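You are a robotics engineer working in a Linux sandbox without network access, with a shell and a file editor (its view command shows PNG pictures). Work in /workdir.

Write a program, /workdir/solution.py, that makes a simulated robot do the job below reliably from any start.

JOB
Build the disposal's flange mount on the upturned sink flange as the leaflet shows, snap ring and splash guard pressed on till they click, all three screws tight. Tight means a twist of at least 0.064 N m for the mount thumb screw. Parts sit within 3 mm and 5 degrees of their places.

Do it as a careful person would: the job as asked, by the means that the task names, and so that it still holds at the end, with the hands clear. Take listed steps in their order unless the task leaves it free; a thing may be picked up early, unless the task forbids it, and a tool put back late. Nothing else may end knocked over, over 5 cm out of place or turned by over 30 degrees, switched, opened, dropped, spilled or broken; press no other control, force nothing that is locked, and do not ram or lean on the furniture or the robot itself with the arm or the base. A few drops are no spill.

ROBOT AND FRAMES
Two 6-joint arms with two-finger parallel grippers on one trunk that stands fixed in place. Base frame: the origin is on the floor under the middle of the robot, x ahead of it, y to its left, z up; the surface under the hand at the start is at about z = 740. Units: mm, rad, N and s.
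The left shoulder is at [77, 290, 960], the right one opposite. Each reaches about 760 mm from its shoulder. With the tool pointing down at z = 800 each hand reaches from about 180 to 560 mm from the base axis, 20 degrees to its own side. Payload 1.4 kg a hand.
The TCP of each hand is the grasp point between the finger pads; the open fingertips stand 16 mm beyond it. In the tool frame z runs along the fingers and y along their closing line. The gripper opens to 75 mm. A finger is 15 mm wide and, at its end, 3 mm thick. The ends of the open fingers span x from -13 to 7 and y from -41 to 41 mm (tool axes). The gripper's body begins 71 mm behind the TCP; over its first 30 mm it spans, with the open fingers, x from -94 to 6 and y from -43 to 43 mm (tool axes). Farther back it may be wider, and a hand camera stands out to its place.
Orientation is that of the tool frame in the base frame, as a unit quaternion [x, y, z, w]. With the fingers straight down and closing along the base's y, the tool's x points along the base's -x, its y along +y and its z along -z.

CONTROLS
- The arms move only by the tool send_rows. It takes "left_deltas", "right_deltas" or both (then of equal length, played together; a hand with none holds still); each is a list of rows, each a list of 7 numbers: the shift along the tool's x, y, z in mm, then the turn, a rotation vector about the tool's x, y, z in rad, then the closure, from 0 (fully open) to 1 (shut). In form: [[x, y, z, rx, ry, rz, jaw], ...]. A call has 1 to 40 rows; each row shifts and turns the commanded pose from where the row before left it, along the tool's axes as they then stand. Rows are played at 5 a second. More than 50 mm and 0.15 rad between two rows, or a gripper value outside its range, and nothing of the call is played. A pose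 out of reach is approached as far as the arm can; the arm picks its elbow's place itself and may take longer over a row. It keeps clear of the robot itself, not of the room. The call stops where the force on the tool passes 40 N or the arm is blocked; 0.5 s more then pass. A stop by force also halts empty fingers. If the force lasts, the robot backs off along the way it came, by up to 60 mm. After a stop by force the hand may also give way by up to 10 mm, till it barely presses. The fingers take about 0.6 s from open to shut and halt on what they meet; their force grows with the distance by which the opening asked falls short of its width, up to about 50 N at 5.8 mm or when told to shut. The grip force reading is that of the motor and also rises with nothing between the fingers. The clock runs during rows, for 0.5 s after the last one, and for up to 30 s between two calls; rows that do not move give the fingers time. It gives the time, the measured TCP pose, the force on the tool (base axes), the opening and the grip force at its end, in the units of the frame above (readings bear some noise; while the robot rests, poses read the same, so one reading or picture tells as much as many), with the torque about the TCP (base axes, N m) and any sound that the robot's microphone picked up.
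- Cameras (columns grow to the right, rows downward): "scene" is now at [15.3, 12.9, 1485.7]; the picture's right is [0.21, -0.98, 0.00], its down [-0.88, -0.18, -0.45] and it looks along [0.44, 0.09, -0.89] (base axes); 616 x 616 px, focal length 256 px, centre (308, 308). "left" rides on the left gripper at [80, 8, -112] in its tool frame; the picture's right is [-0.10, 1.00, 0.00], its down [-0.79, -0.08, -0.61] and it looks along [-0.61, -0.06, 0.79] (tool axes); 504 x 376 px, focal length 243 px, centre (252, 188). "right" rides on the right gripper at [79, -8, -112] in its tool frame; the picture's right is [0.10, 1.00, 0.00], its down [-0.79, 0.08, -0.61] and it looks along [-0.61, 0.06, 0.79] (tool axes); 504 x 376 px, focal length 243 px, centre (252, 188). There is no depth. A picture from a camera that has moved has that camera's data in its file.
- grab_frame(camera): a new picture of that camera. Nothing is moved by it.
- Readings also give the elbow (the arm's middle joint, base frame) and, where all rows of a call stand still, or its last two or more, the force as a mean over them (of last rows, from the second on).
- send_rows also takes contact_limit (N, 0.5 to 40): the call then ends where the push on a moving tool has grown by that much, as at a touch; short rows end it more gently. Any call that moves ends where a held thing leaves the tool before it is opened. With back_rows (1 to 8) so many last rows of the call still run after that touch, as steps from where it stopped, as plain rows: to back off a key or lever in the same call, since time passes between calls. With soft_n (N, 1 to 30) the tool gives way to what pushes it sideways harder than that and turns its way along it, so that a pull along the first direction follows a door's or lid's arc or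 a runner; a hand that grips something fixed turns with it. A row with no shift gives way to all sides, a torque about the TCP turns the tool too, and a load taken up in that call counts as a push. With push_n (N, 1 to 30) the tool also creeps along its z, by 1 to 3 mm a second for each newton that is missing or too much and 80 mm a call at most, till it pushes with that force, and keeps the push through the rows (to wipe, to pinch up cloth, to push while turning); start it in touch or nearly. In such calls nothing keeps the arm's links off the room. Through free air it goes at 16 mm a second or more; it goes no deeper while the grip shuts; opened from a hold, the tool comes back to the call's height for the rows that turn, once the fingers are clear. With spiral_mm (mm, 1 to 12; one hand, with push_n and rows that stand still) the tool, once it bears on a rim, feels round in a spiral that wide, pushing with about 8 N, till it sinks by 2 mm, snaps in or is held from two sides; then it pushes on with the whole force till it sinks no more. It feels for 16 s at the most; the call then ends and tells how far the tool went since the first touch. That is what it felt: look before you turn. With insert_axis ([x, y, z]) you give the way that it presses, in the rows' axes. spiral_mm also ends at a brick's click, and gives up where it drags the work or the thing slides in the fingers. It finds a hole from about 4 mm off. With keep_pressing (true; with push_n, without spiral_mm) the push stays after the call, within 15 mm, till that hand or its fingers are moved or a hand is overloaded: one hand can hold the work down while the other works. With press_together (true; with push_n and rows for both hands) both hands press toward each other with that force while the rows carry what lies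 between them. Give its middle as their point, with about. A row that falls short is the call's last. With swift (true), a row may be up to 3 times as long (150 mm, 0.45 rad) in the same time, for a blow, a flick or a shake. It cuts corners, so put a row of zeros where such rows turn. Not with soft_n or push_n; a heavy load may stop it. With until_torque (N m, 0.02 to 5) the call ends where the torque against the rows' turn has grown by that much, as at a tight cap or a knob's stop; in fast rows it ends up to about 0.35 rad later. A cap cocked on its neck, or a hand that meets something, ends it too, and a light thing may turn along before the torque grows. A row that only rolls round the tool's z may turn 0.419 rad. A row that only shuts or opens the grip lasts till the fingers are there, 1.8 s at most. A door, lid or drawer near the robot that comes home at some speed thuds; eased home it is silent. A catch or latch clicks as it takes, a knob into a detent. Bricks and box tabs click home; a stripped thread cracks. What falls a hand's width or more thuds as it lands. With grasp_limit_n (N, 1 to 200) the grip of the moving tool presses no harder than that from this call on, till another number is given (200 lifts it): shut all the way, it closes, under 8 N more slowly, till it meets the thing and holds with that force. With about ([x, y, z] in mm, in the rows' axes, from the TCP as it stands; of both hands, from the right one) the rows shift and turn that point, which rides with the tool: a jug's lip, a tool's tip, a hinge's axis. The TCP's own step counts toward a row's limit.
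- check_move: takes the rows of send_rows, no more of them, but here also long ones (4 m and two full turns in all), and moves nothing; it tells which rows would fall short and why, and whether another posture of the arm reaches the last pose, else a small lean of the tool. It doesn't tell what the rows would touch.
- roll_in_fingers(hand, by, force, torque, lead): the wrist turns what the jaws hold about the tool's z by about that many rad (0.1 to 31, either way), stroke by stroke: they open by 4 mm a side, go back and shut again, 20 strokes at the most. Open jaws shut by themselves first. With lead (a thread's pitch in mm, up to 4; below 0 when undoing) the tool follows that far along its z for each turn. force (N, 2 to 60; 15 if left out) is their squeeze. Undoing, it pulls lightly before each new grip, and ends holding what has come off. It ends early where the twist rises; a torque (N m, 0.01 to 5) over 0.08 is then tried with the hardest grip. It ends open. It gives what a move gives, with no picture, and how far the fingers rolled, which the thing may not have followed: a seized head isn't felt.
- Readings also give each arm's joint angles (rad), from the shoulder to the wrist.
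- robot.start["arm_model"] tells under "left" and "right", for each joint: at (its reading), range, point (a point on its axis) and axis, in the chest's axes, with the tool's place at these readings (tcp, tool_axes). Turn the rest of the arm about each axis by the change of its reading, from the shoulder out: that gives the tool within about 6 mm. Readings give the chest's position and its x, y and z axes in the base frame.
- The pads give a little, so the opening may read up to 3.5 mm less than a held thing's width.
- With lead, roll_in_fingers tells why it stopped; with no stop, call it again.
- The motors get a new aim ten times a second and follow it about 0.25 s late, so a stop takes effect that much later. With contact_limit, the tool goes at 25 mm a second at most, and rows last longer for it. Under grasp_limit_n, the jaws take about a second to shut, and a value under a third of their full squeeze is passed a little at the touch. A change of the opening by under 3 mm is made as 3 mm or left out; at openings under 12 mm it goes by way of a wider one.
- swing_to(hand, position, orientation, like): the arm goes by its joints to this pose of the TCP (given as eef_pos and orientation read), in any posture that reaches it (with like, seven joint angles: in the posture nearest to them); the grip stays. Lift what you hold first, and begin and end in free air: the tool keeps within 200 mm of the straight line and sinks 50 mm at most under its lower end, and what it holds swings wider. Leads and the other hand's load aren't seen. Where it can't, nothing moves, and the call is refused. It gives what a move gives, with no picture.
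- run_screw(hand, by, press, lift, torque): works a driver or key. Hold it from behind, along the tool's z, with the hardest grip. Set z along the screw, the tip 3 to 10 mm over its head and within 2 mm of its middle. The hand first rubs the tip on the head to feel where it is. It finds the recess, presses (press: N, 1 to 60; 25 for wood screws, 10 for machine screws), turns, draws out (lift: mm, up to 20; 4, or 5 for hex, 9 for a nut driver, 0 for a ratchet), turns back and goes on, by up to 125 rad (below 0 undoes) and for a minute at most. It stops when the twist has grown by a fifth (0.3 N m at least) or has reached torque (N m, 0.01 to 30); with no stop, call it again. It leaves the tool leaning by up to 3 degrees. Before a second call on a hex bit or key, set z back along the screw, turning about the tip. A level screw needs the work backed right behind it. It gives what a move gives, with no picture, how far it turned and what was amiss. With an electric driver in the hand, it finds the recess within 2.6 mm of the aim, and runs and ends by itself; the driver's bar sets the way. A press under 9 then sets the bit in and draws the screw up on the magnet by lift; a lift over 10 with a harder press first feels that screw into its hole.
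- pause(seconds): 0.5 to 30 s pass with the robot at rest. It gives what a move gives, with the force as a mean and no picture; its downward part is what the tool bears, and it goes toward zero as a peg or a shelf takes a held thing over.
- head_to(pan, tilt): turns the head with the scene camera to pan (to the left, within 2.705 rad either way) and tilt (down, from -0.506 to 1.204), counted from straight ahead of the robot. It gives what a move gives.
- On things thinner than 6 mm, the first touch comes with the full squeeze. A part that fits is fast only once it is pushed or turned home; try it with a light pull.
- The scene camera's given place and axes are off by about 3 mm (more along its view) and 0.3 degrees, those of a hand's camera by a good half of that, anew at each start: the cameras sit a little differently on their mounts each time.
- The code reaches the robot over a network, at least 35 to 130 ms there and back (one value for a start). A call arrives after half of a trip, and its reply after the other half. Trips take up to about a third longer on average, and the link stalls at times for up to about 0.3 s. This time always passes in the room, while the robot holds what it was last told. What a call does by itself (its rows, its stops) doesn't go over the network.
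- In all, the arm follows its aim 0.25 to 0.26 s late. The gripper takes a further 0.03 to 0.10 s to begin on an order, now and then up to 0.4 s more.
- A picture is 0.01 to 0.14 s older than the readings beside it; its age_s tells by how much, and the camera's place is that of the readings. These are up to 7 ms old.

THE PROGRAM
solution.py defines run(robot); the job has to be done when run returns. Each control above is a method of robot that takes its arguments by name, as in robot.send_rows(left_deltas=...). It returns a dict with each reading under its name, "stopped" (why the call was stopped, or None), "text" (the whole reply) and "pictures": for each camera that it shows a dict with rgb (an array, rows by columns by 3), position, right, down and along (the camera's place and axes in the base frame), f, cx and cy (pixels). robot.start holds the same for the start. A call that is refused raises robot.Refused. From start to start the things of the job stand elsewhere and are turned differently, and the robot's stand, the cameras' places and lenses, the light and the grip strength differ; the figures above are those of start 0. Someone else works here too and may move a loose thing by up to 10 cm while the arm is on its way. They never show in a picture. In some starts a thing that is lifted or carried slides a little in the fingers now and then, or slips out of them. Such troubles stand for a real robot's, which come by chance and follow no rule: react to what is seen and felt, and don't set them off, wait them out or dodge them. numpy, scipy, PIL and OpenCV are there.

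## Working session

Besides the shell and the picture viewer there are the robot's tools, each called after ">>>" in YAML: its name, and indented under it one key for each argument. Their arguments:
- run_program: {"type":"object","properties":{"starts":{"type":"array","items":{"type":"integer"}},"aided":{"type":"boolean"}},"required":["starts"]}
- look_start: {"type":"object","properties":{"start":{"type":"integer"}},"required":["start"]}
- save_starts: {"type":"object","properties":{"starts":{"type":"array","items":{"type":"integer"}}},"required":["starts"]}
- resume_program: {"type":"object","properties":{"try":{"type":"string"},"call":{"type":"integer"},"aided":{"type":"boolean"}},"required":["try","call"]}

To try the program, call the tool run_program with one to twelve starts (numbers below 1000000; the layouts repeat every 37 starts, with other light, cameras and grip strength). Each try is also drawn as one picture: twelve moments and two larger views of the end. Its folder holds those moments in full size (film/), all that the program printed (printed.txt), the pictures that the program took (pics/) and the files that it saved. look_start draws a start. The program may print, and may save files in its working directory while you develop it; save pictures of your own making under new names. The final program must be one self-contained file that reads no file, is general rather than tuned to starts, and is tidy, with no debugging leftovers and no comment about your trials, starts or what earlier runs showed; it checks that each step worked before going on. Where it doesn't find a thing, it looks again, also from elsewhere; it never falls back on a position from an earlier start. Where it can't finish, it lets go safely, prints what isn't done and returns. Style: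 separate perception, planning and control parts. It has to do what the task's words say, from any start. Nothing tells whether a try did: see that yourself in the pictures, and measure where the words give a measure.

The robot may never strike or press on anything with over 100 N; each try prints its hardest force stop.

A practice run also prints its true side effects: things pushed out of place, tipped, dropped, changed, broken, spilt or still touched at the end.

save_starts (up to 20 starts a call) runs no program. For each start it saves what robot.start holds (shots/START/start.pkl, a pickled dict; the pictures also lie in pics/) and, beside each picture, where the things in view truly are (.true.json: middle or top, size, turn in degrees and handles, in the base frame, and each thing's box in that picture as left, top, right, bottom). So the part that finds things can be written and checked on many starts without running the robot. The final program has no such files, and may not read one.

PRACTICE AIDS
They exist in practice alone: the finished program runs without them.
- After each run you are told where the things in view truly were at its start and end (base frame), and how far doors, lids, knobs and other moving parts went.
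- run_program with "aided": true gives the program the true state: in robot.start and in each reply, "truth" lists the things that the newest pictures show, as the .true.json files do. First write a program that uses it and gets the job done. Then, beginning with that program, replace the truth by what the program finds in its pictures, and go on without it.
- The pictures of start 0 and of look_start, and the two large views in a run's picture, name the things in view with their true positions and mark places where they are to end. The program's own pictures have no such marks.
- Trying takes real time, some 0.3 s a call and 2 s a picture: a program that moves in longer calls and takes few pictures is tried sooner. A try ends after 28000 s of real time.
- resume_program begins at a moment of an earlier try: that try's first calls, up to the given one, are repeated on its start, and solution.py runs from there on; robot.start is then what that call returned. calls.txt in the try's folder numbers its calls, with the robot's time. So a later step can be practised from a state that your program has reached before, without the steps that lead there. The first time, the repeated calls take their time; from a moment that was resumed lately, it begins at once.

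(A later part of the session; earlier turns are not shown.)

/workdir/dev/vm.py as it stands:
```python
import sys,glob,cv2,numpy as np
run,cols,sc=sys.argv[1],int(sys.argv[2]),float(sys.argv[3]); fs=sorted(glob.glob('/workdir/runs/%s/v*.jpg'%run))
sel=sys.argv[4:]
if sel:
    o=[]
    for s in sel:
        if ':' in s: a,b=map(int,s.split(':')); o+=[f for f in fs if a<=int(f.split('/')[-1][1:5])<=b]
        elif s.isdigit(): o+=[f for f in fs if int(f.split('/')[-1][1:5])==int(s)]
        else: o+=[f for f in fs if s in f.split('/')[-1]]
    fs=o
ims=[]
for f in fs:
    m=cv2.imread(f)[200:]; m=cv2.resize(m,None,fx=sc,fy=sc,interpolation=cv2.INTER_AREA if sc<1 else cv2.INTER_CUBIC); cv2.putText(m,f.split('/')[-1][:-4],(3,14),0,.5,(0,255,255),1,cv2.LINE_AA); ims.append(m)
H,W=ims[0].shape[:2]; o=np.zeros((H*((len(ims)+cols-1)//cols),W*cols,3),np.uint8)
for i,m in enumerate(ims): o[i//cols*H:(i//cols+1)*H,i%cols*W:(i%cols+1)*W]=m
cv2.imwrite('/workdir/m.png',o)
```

```bash
cd /workdir; python3 dev/vm.py 024_start7 4 0.5; cat runs/024_start7/out.txt | cut -c1-220 | head -70
```

```text
   [341 t=455 send_rows {}] None ['stops so far: 1']
   [342 t=456 send_rows {}] None ['stops so far: 1']
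   [343 t=460 send_rows {}] None ['stops so far: 1']
   [344 t=461 send_rows {}] None ['stops so far: 1']
   [345 t=463 send_rows {}] None ['stops so far: 1']
   [346 t=464 send_rows {}] None ['stops so far: 1']
screw 0.6855418870523154 0.5327434030387207 [343.3 -326.1 747.5 | yaw -0.0 tilt -0.1,-0.0]
   [348 t=465 send_rows {}] None ['stops so far: 1']
screw 0.6154054563264525 0.2243248021311221 [342.6 -325.8 747.3 | yaw 0.0 tilt -0.1,-0.0]
   [350 t=467 send_rows {}] None ['stops so far: 1']
   [351 t=468 send_rows {}] None ['stops so far: 1']
   settle 0 miss [-0.6   1.12 -2.5 ] f [0.3 0.3 1.1]
   [352 t=469 send_rows {}] None ['stops so far: 1']
   [353 t=471 send_rows {}] None ['stops so far: 1']
   settle 1 miss [-1.3   0.63 -0.52] f [-0.5  0.1  1.2]
   [354 t=472 send_rows {}] None ['stops so far: 1']
   [355 t=474 send_rows {}] None ['stops so far: 1']
   settle 2 miss [ 0.87  0.44 -0.47] f [-0.2  0.8  1.1]
   [356 t=475 send_rows {}] None ['stops so far: 1']
   [357 t=476 send_rows {}] None ['stops so far: 1']
   settle 3 miss [ 1.24 -0.26 -0.88] f [0.2 0.4 0.5]
   [358 t=478 send_rows {}] None ['stops so far: 1']
   [359 t=479 send_rows {}] None ['stops so far: 1']
   settle 4 miss [ 0.77 -0.73 -0.26] f [ 0.1 -0.3  0.4]
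[ 1.2  -0.39  0.55  0.   -0.    0.  ]
   [361 t=480 send_rows {}] None ['stops so far: 1']
18.1
   [362 t=483 send_rows {}] None ['stops so far: 1']
   [363 t=484 send_rows {}] None ['stops so far: 1']
screw sup 0.78 board 0.00 rel [342.0 -98.8 79.1 | yaw 77.3 tilt -0.4,0.1] slid [-0.44  0.18  0.07 -0.12 -0.46  0.  ] f [-0.6  0.4 -1. ]
     truth [352.0, -322.0, 845.0] -89.0 1 [820.0, 871.0]
yaw 80.0 0.4740998753325878
   [365 t=485 send_rows {}] None ['stops so far: 1']
   [366 t=488 send_rows {}] None ['stops so far: 1']
   [367 t=490 send_rows {}] None ['stops so far: 1']
ring 0.6468625311426163 0.5715880086606214 [-0.3 -0.1 40.0 | yaw -1.3 tilt 0.0,-0.0]
hole [ 48.06 -29.47  56.  ]
screw sup 0.71 board 0.71 rel [45.9 -28.9 86.2 | yaw 50.7 tilt -0.8,1.0] slid [-0.08 -0.85 -0.05  1.17 -0.04  0.01] f [-1.1 -0.1 -1. ]
     truth [350.0, -23.0, 852.0] -115.0 1 [827.0, 878.0]
   [370 t=491 send_rows {}] None ['stops so far: 1']
   [371 t=492 send_rows {}] None ['stops so far: 1']
   settle 0 miss [-3.49 -0.94 -1.17] f [0.4 0.3 0.1]
   [372 t=494 send_rows {}] None ['stops so far: 1']
   [373 t=495 send_rows {}] None ['stops so far: 1']
   settle 1 miss [-0.08  1.59 -0.88] f [0.6 0.1 0.2]
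   [374 t=496 send_rows {}] None ['stops so far: 1']
   [375 t=498 send_rows {}] None ['stops so far: 1']
   settle 2 miss [-1.86 -0.56 -0.5 ] f [ 0.3 -0.1  0.6]
   [376 t=499 send_rows {}] None ['stops so far: 1']
   [377 t=501 send_rows {}] None ['stops so far: 1']
   settle 3 miss [-2.56 -0.49 -2.7 ] f [ 2.5  1.2 -0.6]
   [378 t=502 send_rows {}] None ['stops so far: 1']
   [379 t=503 send_rows {}] None ['stops so far: 1']
   settle 4 miss [0.62 1.21 0.96] f [1.2 1.5 0.7]
screw sup 0.80 board 0.70 rel [46.0 -28.2 59.7 | yaw 48.8 tilt 0.6,-0.2] slid [ 0.39  0.6  -0.03 -0.64  0.4  -0.  ] f [1.2 1.5 0.7]
     truth [351.0, -23.0, 826.0] -118.0 2 [800.0, 851.0]
   [381 t=505 send_rows {}] None ['stops so far: 1']
   [382 t=506 send_rows {}] None ['stops so far: 1']
   settle 0 miss [0.12 0.4  0.32] f [-1.   0.7  0. ]
screw sup 0.73 board 0.70 rel [47.8 -29.5 59.4 | yaw 48.8 tilt 0.2,0.3] slid [ 0.29 -0.24 -0.06  0.22  0.3   0.01] f [-1.   0.7  0. ]
     truth [350.0, -25.0, 825.0] -118.0 1 [800.0, 851.0]
CHECKPOINT hover call 383
   [384 t=508 send_rows {}] None ['stops so far: 1']
screw sup 0.73 board 0.71 rel [49.0 -29.9 53.0 | yaw 48.5 tilt -0.5,-0.9] slid [-0.6   0.74 -0.02 -0.88 -0.75 -0.01] f [-0.5 -2.   0.3]
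     truth [349.0, -26.0, 819.0] -118.0 1 [794.0, 844.0]
   [386 t=509 send_rows {}] None ['stops so far: 1']
screw sup 0.76 board 0.70 rel [48.2 -30.5 52.7 | yaw 49.0 tilt -0.7,0.2] slid [-0.1  -0.4  -0.01  0.36 -0.13  0.  ] f [-2.4 -1.4 -0.1]
     truth [349.0, -25.0, 819.0] -118.0 0 [793.0, 844.0]
   [388 t=511 send_rows {}] None ['stops so far: 1']
screw sup 0.76 board 0.69 rel [49.0 -29.7 50.8 | yaw 48.8 tilt -0.6,0.2] slid [-0.4  -0.15  0.01  0.17 -0.46  0.  ] f [-0.3  0.8  0.6]
```

View /workdir/m.png

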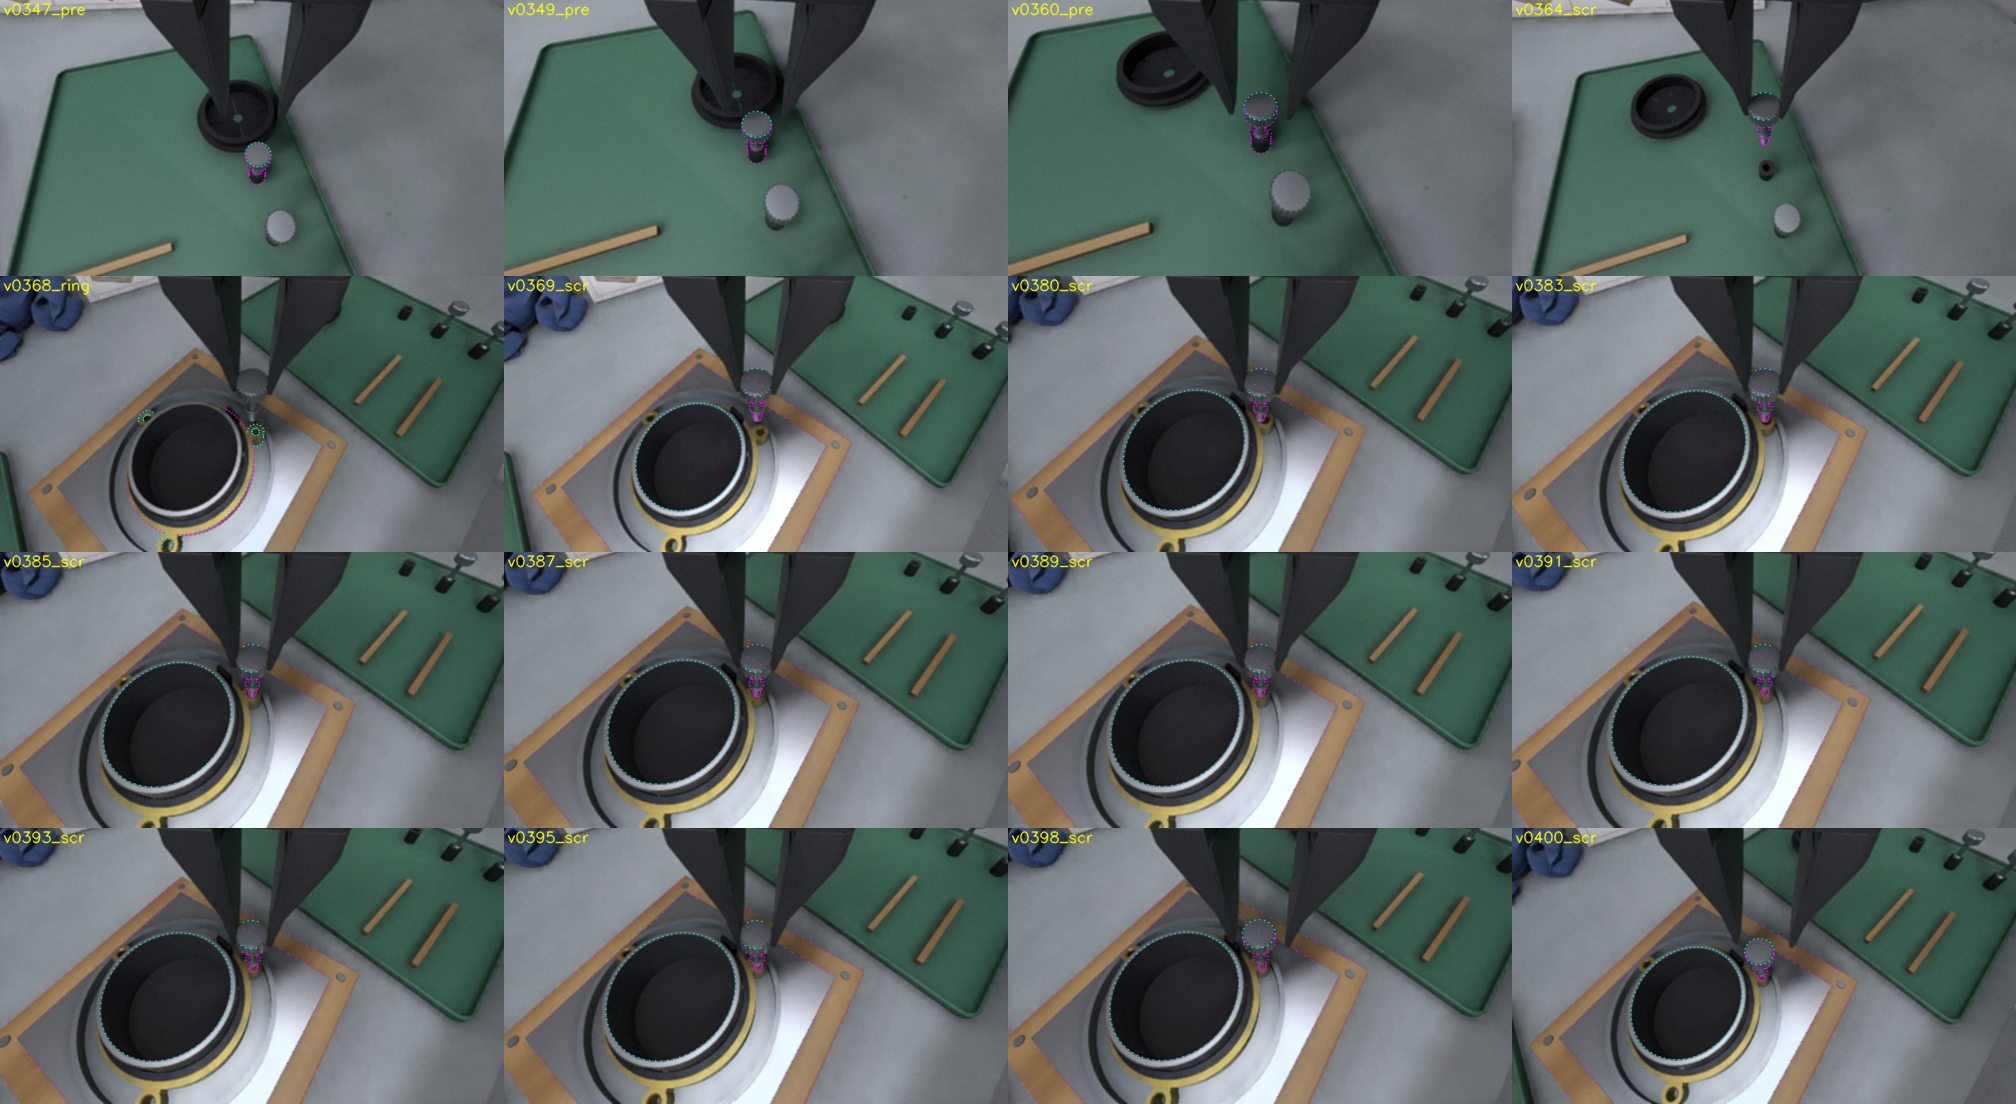

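```bash
cd /workdir; df -h . | tail -1; du -sh runs; ls runs/024_start7 runs/024_start7/pics | head -70; tail -5 runs/024_start7/calls.txt | cut -c1-200; grep -h "heard" runs/*/out.txt | cut -c1-220 | head; grep -h "stopped in\|out of reach" runs/*/out.txt | cut -c1-260 | sort | uniq | head -20
```

```text
/dev/vda        252G  2.2G   79G   3% /
626M	runs
runs/024_start7:
calls.txt
film
film.png
hover.pkl
in.pkl
out.txt
pics
printed.txt
solution.py
v0347_pre.jpg
v0349_pre.jpg
v0360_pre.jpg
v0364_scr.jpg
v0368_ring.jpg
v0369_scr.jpg
v0380_scr.jpg
v0383_scr.jpg
v0385_scr.jpg
v0387_scr.jpg
v0389_scr.jpg
v0391_scr.jpg
v0393_scr.jpg
v0395_scr.jpg
v0398_scr.jpg
v0400_scr.jpg

runs/024_start7/pics:
391_left.json
391_left.png
399_right.json
399_right.png
401_right.json
401_right.png
412_right.json
412_right.png
416_right.json
416_right.png
421_right.json
421_right.png
422_right.json
422_right.png
433_right.json
433_right.png
436_right.json
436_right.png
438_right.json
438_right.png
440_right.json
440_right.png
442_right.json
442_right.png
444_right.json
444_right.png
446_right.json
446_right.png
449_right.json
449_right.png
452_right.json
452_right.png
454_right.json
454_right.png
396 516.2 s send_rows
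397 517.1 s send_rows
398 517.2 s grab_frame
399 518.4 s send_rows
400 518.4 s grab_frame
   [314 t=423 send_rows {'push_n': 30}] None ['heard: snap']
   [329 t=440 send_rows {}] None ['heard: snap']
   [468 t=741 send_rows {}] None ['heard: pop']
   [194 t=274 send_rows {'contact_limit': 8}] stopped in row 8 (right hand): the force on the tool changed by as much as was asked; the commanded pose now lies on the row's line, as far along as the tool got ["stopped in row 8 (right hand): the force on the to
   [196 t=277 send_rows {'contact_limit': 8}] stopped in row 8 (right hand): the force on the tool changed by as much as was asked; the commanded pose now lies on the row's line, as far along as the tool got ["stopped in row 8 (right hand): the force on the to
   [312 t=419 send_rows {}] None ['right hand out of reach, approached as far as the arm can: row 10 (row 10: the arm would meet the other arm; short by 26.0 mm and 0.087 rad)', 'the right forearm leant on something, up to 7 N']
   [312 t=419 send_rows {}] None ['right hand out of reach, approached as far as the arm can: row 9 (row 9: the arm would meet the other arm; short by 20.0 mm and 0.087 rad)']
   [328 t=434 send_rows {}] stopped in row 5 (left hand): the arm was blocked (hand on something outside); the commanded pose is now the measured one ['stops so far: 1', 'stopped in row 5 (left hand): the arm was blocked (hand on something outside); the comman
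   [339 t=454 send_rows {}] stopped in row 4 (left hand): the arm was blocked (hand on something outside); the commanded pose is now the measured one ['stops so far: 1', 'stopped in row 4 (left hand): the arm was blocked (hand on something outside); the comman
   [469 t=698 send_rows {'until_torque': 0.1}] stopped in row 15 (left hand): the torque grew by the amount asked; the commanded pose is now the measured one ['stopped in row 15 (left hand): the torque grew by the amount asked; the commanded pose is now the me
   [469 t=744 send_rows {}] stopped in row 8 (left hand): the held thing left the tool; the commanded pose is now the measured one ['stopped in row 8 (left hand): the held thing left the tool; the commanded pose is now the measured one']
   [470 t=686 send_rows {}] stopped in row 14 (left hand): the held thing left the tool; the commanded pose is now the measured one ['stopped in row 14 (left hand): the held thing left the tool; the commanded pose is now the measured one']
   [475 t=697 send_rows {}] stopped in row 16 (left hand): the held thing left the tool; the commanded pose is now the measured one ['stopped in row 16 (left hand): the held thing left the tool; the commanded pose is now the measured one']
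   [498 t=724 send_rows {'grasp_limit_n': 25}] stopped in row 4 (left hand): the held thing left the tool; the commanded pose is now the measured one ['stopped in row 4 (left hand): the held thing left the tool; the commanded pose is now the measured one']
[0.0, 0.0, 0.9] stopped in row 5 (left hand): the arm was blocked (hand on something outside); the commanded pose is now the measured one
```

```bash
cd /workdir; cat runs/011_start7/out.txt runs/014_start7/out.txt | grep -v "stops so far" | cut -c1-230 | head -120
```

```text
plan (np.float64(0.01179257349086571), 0, 0)
plan (np.float64(0.5636443687885615), 0, 7)
fiber gasket sup 0.74 0.46 [233.4 333.5 759.3 | yaw 81.7 tilt -1.5,-0.4]
     truth fiber gasket [227.0, 335.0, 760.0] 81.0 1 [750.0, 769.0]
fiber gasket sup 0.70 0.51 [233.2 333.6 757.7 | yaw 81.7 tilt -1.6,-0.5]
   settle 0 miss [-0.59 -1.98 -1.33] f [-0.5 -0.6  0.6]
   settle 1 miss [-1.25 -0.56 -1.  ] f [-0.5 -0.3  1. ]
   settle 2 miss [-0.56  0.87 -0.22] f [-0.2  1.2  0.1]
fiber gasket before grip [232.1 334.3 757.3 | yaw 81.7 tilt -2.1,-0.8] err [ 0.72  0.29 -0.41 -0.01  0.01  0.  ]
opening 1.9 grip 59.7 f [0.9 0.  2.2]
lifted opening 1.9 f [-0.2 -0.4 -1.4]
fiber gasket held sup 0.64 0.76 [233.2 334.3 816.9 | yaw 82.2 tilt -1.4,-0.9] moved [-0.86 -0.11  0.21 -0.22 -0.12 -0.45]
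     truth fiber gasket [228.0, 336.0, 818.0] 81.0 1 [808.0, 828.0]
fiber gasket sup 0.64 0.87 board 0.87 0.98 n115 [374.8 25.6 741.4 | yaw -77.7 tilt -0.5,0.4] rel [0.1 -3.8 98.6 | yaw -150.1 tilt 0.3,0.2] slid [-0.37 -0.59  1.74  0.23 -0.21  0.69] f [-1.2  0.3  0.7]
     truth upturned sink flange [368.0, 29.0, 777.0] -78.0 0 [740.0, 814.0]
     truth fiber gasket [358.0, 34.0, 847.0] 132.0 0 [838.0, 855.0]
   settle 0 miss [-0.78  0.74  0.61] f [ 0.2 -0.7  0.4]
   settle 1 miss [-1.12  0.82  0.1 ] f [ 0.2  1.  -0.1]
   settle 2 miss [-1.4  -0.33 -0.2 ] f [0.5 0.7 0.9]
   settle 3 miss [-0.3   0.21  1.51] f [ 0.8 -0.2  0.6]
   settle 4 miss [-0.01 -0.14 -0.26] f [ 0.   0.9 -0.1]
fiber gasket sup 0.59 0.76 board 0.85 0.98 n122 [375.1 26.7 740.7 | yaw -77.5 tilt -0.1,0.1] rel [0.6 -1.2 77.8 | yaw -150.1 tilt -0.2,-0.0] slid [ 0.09  0.24 -0.39 -0.13  0.17 -0.18] f [ 0.   0.9 -0.1]
     truth upturned sink flange [368.0, 29.0, 777.0] -78.0 0 [740.0, 814.0]
     truth fiber gasket [361.0, 34.0, 825.0] 132.0 0 [817.0, 834.0]
   settle 0 miss [ 0.35  1.3  -1.72] f [ 1.5 -0.3  0.2]
   settle 1 miss [ 0.08 -0.26  1.  ] f [ 0.5 -0.4  0.1]
fiber gasket sup 0.61 0.89 board 0.85 0.98 n116 [375.1 26.7 741.0 | yaw -77.4 tilt -0.0,0.2] rel [0.2 -0.2 77.9 | yaw -149.9 tilt 0.0,-0.2] slid [ 0.03  0.1  -0.15 -0.07  0.07 -0.08] f [ 0.5 -0.4  0.1]
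     truth upturned sink flange [368.0, 29.0, 777.0] -78.0 0 [740.0, 814.0]
     truth fiber gasket [362.0, 34.0, 825.0] 132.0 0 [817.0, 834.0]
CHECKPOINT hoverf call 74
fiber gasket sup 0.68 0.76 board 0.86 0.99 n139 [374.5 26.0 740.8 | yaw -77.4 tilt -0.1,0.2] rel [0.8 -0.8 72.2 | yaw -150.5 tilt -0.1,-0.1] slid [-0.   -0.01  0.08  0.1  -0.05  0.08] f [-0.4  0.2  0.7]
     truth upturned sink flange [368.0, 29.0, 777.0] -78.0 0 [740.0, 814.0]
     truth fiber gasket [362.0, 34.0, 820.0] 132.0 0 [811.0, 828.0]
fiber gasket sup 0.66 0.90 board 0.86 0.99 n143 [374.9 26.8 740.8 | yaw -77.4 tilt -0.1,0.0] rel [-0.1 -1.1 65.9 | yaw -150.3 tilt -0.3,-0.1] slid [ 0.04  0.05  0.03  0.14 -0.02  0.13] f [-0.2 -0.3  0.6]
     truth upturned sink flange [368.0, 29.0, 777.0] -78.0 0 [740.0, 814.0]
     truth fiber gasket [362.0, 34.0, 813.0] 132.0 0 [805.0, 822.0]
fiber gasket sup 0.48 0.93 board 0.83 0.96 n152 [374.8 26.7 740.7 | yaw -77.5 tilt -0.3,-0.0] rel [-0.8 -0.1 50.9 | yaw -150.0 tilt -0.4,0.0] slid [ 0.    0.13 -0.18  0.15  0.07 -0.09] f [ 0.  -0.6  0.7]
     truth upturned sink flange [368.0, 29.0, 777.0] -78.0 0 [740.0, 814.0]
     truth fiber gasket [363.0, 35.0, 798.0] 132.0 0 [790.0, 807.0]
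fiber gasket sup 0.38 0.85 board 0.87 0.99 n125 [375.1 27.6 740.3 | yaw -77.5 tilt -0.3,-0.1] rel [-0.3 0.4 34.5 | yaw -149.8 tilt -0.3,0.4] slid [-0.1  -0.44 -0.08 -0.06  0.28  0.09] f [-0.9  0.2  1.2]
     truth upturned sink flange [368.0, 29.0, 777.0] -78.0 0 [740.0, 814.0]
     truth fiber gasket [363.0, 35.0, 782.0] 132.0 0 [774.0, 791.0]
fiber gasket sup 0.50 0.53 board 0.90 0.97 n182 [375.0 26.2 741.2 | yaw -77.2 tilt -0.2,0.1] rel [-1.0 -0.0 34.3 | yaw -149.6 tilt 0.2,-0.4] slid [ 0.47 -0.04 -3.17  0.08 -0.29 -0.73] f [ 0.   0.1 -0.7]
     truth upturned sink flange [368.0, 29.0, 777.0] -78.0 0 [740.0, 814.0]
     truth fiber gasket [362.0, 35.0, 782.0] 132.0 0 [774.0, 790.0]
plan (np.float64(0.569497924832018), 9, 10)
backup ring sup 0.08 0.00 [447.9 302.1 745.8 | yaw -96.3 tilt -0.5,-0.6]
     truth backup ring [439.0, 296.0, 750.0] -92.0 0 [744.0, 757.0]
backup ring sup 0.92 0.00 [446.0 300.9 748.7 | yaw -96.3 tilt -0.7,-0.2]
   settle 0 miss [ 0.6  -0.4  -0.23] f [0.6 0.  0.2]
backup ring before grip [445.6 301.5 748.0 | yaw -96.5 tilt -0.5,-0.2] err [ 0.85 -1.28  0.28 -0.   -0.01  0.  ]
opening 1.8 grip 59.6 f [0.3 1.1 1.3]
lifted opening 1.8 f [ 0.5 -0.2 -2.3]
backup ring held sup 0.56 0.00 [439.4 302.7 806.0 | yaw -96.5 tilt 3.5,0.3] moved [-3.61  1.54 -3.37 -2.83  0.76 -0.01]
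     truth backup ring [433.0, 301.0, 803.0] -86.0 2 [794.0, 812.0]
backup ring sup 0.58 0.00 board 0.85 0.97 n113 [375.2 26.7 741.2 | yaw -77.4 tilt -0.4,-0.0] rel [-5.2 -2.5 97.5 | yaw -60.2 tilt 1.1,1.3] slid [-0.05  0.55 -0.48 -0.36  0.46 -0.02] f [-0.6  0.2 -0.1]
     truth upturned sink flange [368.0, 29.0, 777.0] -78.0 0 [740.0, 814.0]
     truth backup ring [368.0, 34.0, 838.0] -127.0 1 [830.0, 847.0]
   settle 0 miss [-4.05  2.15  1.23] f [0.3 0.5 0.2]
   settle 1 miss [-0.93  2.33  3.39] f [1.  0.6 4. ]
   settle 2 miss [-1.67  1.79  3.21] f [-0.3  1.4  2.2]
   settle 3 miss [-0.58  1.13  3.13] f [0.6 1.6 5.5]
   settle 4 miss [1.86 0.46 3.55] f [1.6 2.8 9.4]
   settle 5 miss [0.44 0.89 3.5 ] f [-1.1  2.4  6.6]
backup ring sup 0.94 0.00 board 0.82 0.97 n107 [374.8 26.3 740.5 | yaw -77.7 tilt -0.5,0.0] rel [-0.9 5.3 77.5 | yaw -59.7 tilt -2.9,-2.2] slid [-3.4  -1.9   3.87  3.59 -0.32 -0.07] f [-1.1  2.4  6.6]
     truth upturned sink flange [368.0, 29.0, 777.0] -78.0 0 [740.0, 814.0]
     truth backup ring [372.0, 31.0, 823.0] -127.0 4 [812.0, 835.0]
   settle 0 miss [ -0.62  -0.05 -10.56] f [ 0.2  0.2 -1.2]
   settle 1 miss [-0.02 -0.79 -6.7 ] f [ 0.7  0.  -0.6]
   settle 2 miss [ 0.2  -0.68 -3.26] f [ 0.6  0.6 -1.6]
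   settle 3 miss [ 0.13 -0.56 -1.8 ] f [ 0.8 -1.  -0.9]
   settle 4 miss [ 0.66  0.19 -1.52] f [ 1.1  0.6 -1.7]
   settle 5 miss [ 0.03  0.01 -3.79] f [-0.2  0.5 -1.3]
backup ring sup 0.44 0.00 board 0.84 0.99 n130 [374.2 26.1 740.6 | yaw -77.6 tilt 0.0,0.2] rel [0.5 0.2 70.7 | yaw -59.9 tilt 0.4,-2.1] slid [ 0.17 -0.62  2.51  0.59 -1.58 -0.03] f [-0.2  0.5 -1.3]
     truth upturned sink flange [368.0, 29.0, 777.0] -78.0 0 [740.0, 814.0]
     truth backup ring [367.0, 29.0, 811.0] -127.0 4 [800.0, 822.0]
CHECKPOINT hoverb call 129
backup ring sup 0.42 0.00 board 0.85 0.99 n131 [373.5 26.6 740.5 | yaw -77.5 tilt 0.2,0.1] rel [0.7 -0.3 70.1 | yaw -60.4 tilt 0.5,-0.1] slid [ 0.29  0.41  0.1  -0.65  0.68  0.01] f [-1.1  0.1 -0.8]
     truth upturned sink flange [368.0, 29.0, 777.0] -78.0 0 [740.0, 814.0]
     truth backup ring [367.0, 29.0, 810.0] -127.0 5 [797.0, 824.0]
backup ring sup 0.37 0.00 board 0.84 0.99 n132 [374.3 26.1 740.7 | yaw -77.5 tilt -0.0,0.0] rel [-0.2 -0.6 66.0 | yaw -60.1 tilt 0.5,0.5] slid [ 0.57  0.59 -1.55 -0.58  0.27 -0.  ] f [-0.2  0.2 -0.3]
     truth upturned sink flange [368.0, 29.0, 777.0] -78.0 0 [740.0, 814.0]
     truth backup ring [368.0, 29.0, 805.0] -127.0 4 [792.0, 818.0]
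backup ring sup 0.37 0.00 board 0.82 0.99 n134 [374.5 26.3 740.6 | yaw -77.6 tilt -0.2,0.0] rel [-0.4 -1.1 50.5 | yaw -59.8 tilt -0.6,1.0] slid [ 0.35  0.33 -0.11  0.31  1.03 -0.01] f [ 1.2 -0.3 -1.5]
     truth upturned sink flange [368.0, 29.0, 777.0] -78.0 0 [740.0, 814.0]
     truth backup ring [368.0, 29.0, 789.0] -127.0 4 [777.0, 802.0]
backup ring sup 0.50 0.00 board 0.77 0.99 n130 [374.8 27.0 740.2 | yaw -77.6 tilt -0.1,0.1] rel [-0.9 -0.0 40.7 | yaw -59.9 tilt 0.9,-0.5] slid [-1.09  0.31  0.19 -0.59 -0.79  0.01] f [-1.   1.   2.4]
     truth upturned sink flange [368.0, 29.0, 777.0] -78.0 0 [740.0, 814.0]
     truth backup ring [368.0, 29.0, 784.0] -127.0 0 [777.0, 791.0]
backup ring sup 0.53 0.00 board 0.88 0.96 n182 [374.5 25.9 741.1 | yaw -77.2 tilt -0.2,0.1] rel [-0.9 -0.2 34.7 | yaw -60.4 tilt 1.5,1.9] slid [ 0.73  0.31 -0.66 -2.12  0.9   0.05] f [-0.7  0.4 -0.4]
     truth upturned sink flange [368.0, 29.0, 777.0] -78.0 0 [740.0, 814.0]
     truth backup ring [368.0, 29.0, 783.0] -127.0 0 [777.0, 790.0]
CHECKPOINT two call 142
plan (np.float64(0.4504899264671314), 0, 10)
snap ring sup 0.75 0.16 [322.7 -177.1 747.4 | yaw 177.0 tilt 0.2,4.1]
     truth snap ring [329.0, -178.0, 756.0] 177.0 5 [743.0, 768.0]
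snap ring sup 0.80 0.35 [321.6 -178.0 749.4 | yaw 177.0 tilt 1.2,4.6]
   settle 0 miss [-1.63 -0.25 -1.95] f [ 0.7 -0.4  1.1]
   settle 1 miss [-1.    0.37 -0.44] f [ 1.2 -0.1  0.2]
   settle 2 miss [-1.32 -0.22  0.55] f [-0.4 -0.8  1.1]
snap ring before grip [321.7 -177.9 748.4 | yaw 177.0 tilt 1.0,4.2] err [-1.33 -0.1   1.57 -0.01  0.   -0.  ]
opening 2.9 grip 60.1 f [-0.7 -0.5  2.4]
lifted opening 2.9 f [ 0.3  0.7 -0.9]
snap ring held sup 0.81 0.00 [317.9 -178.7 807.0 | yaw 172.7 tilt 0.7,4.3] moved [ 0.28 -0.01  0.75  0.17 -0.58  4.58]
     truth snap ring [325.0, -179.0, 813.0] 176.0 5 [801.0, 825.0]
snap ring sup 0.59 0.00 board 0.55 0.45 n153 [359.5 31.5 739.7 | yaw -77.1 tilt 0.1,-0.7] rel [-2.2 -4.2 101.2 | yaw -58.7 tilt 0.3,-0.6] slid [-0.07 -0.22  0.6   0.43 -0.29 -0.07] f [-0.5  0.5  1. ]
     truth upturned sink flange [368.0, 29.0, 777.0] -78.0 0 [740.0, 814.0]
     truth snap ring [362.0, 27.0, 849.0] -132.0 1 [840.0, 857.0]
   settle 0 miss [-2.18  0.35 -0.95] f [0.2 0.5 0.6]
   settle 1 miss [-0.33  0.34 -0.06] f [ 1.6  0.4 -0.1]
snap ring sup 0.71 0.00 board 0.57 0.41 n170 [359.8 31.4 740.5 | yaw -76.7 tilt -0.4,-0.1] rel [0.7 -0.3 77.2 | yaw -55.6 tilt 0.5,0.8] slid [ 0.16  0.27 -0.03 -0.37  0.29 -4.66] f [ 1.6  0.4 -0.1]
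     truth upturned sink flange [368.0, 29.0, 777.0] -78.0 0 [740.0, 814.0]
     truth snap ring [366.0, 27.0, 825.0] -133.0 1 [817.0, 833.0]
   settle 0 miss [-0.87  0.14 -0.54] f [0.4 0.8 0.4]
   settle 1 miss [-1.18  0.24 -0.95] f [ 0.1 -0.3 -0.4]
   settle 2 miss [-0.27 -0.3   0.87] f [ 0.1 -0.6  0.4]
snap ring sup 0.72 0.23 board 0.58 0.49 n169 [359.6 31.7 740.3 | yaw -76.7 tilt -0.3,0.0] rel [0.6 -0.3 78.9 | yaw -55.2 tilt 0.5,-0.5] slid [-0.03 -0.02  0.2   0.31 -0.16 -4.67] f [ 0.1 -0.6  0.4]
     truth upturned sink flange [368.0, 29.0, 777.0] -78.0 0 [740.0, 814.0]
     truth snap ring [366.0, 28.0, 827.0] -138.0 1 [818.0, 836.0]
CHECKPOINT hovers call 227
```

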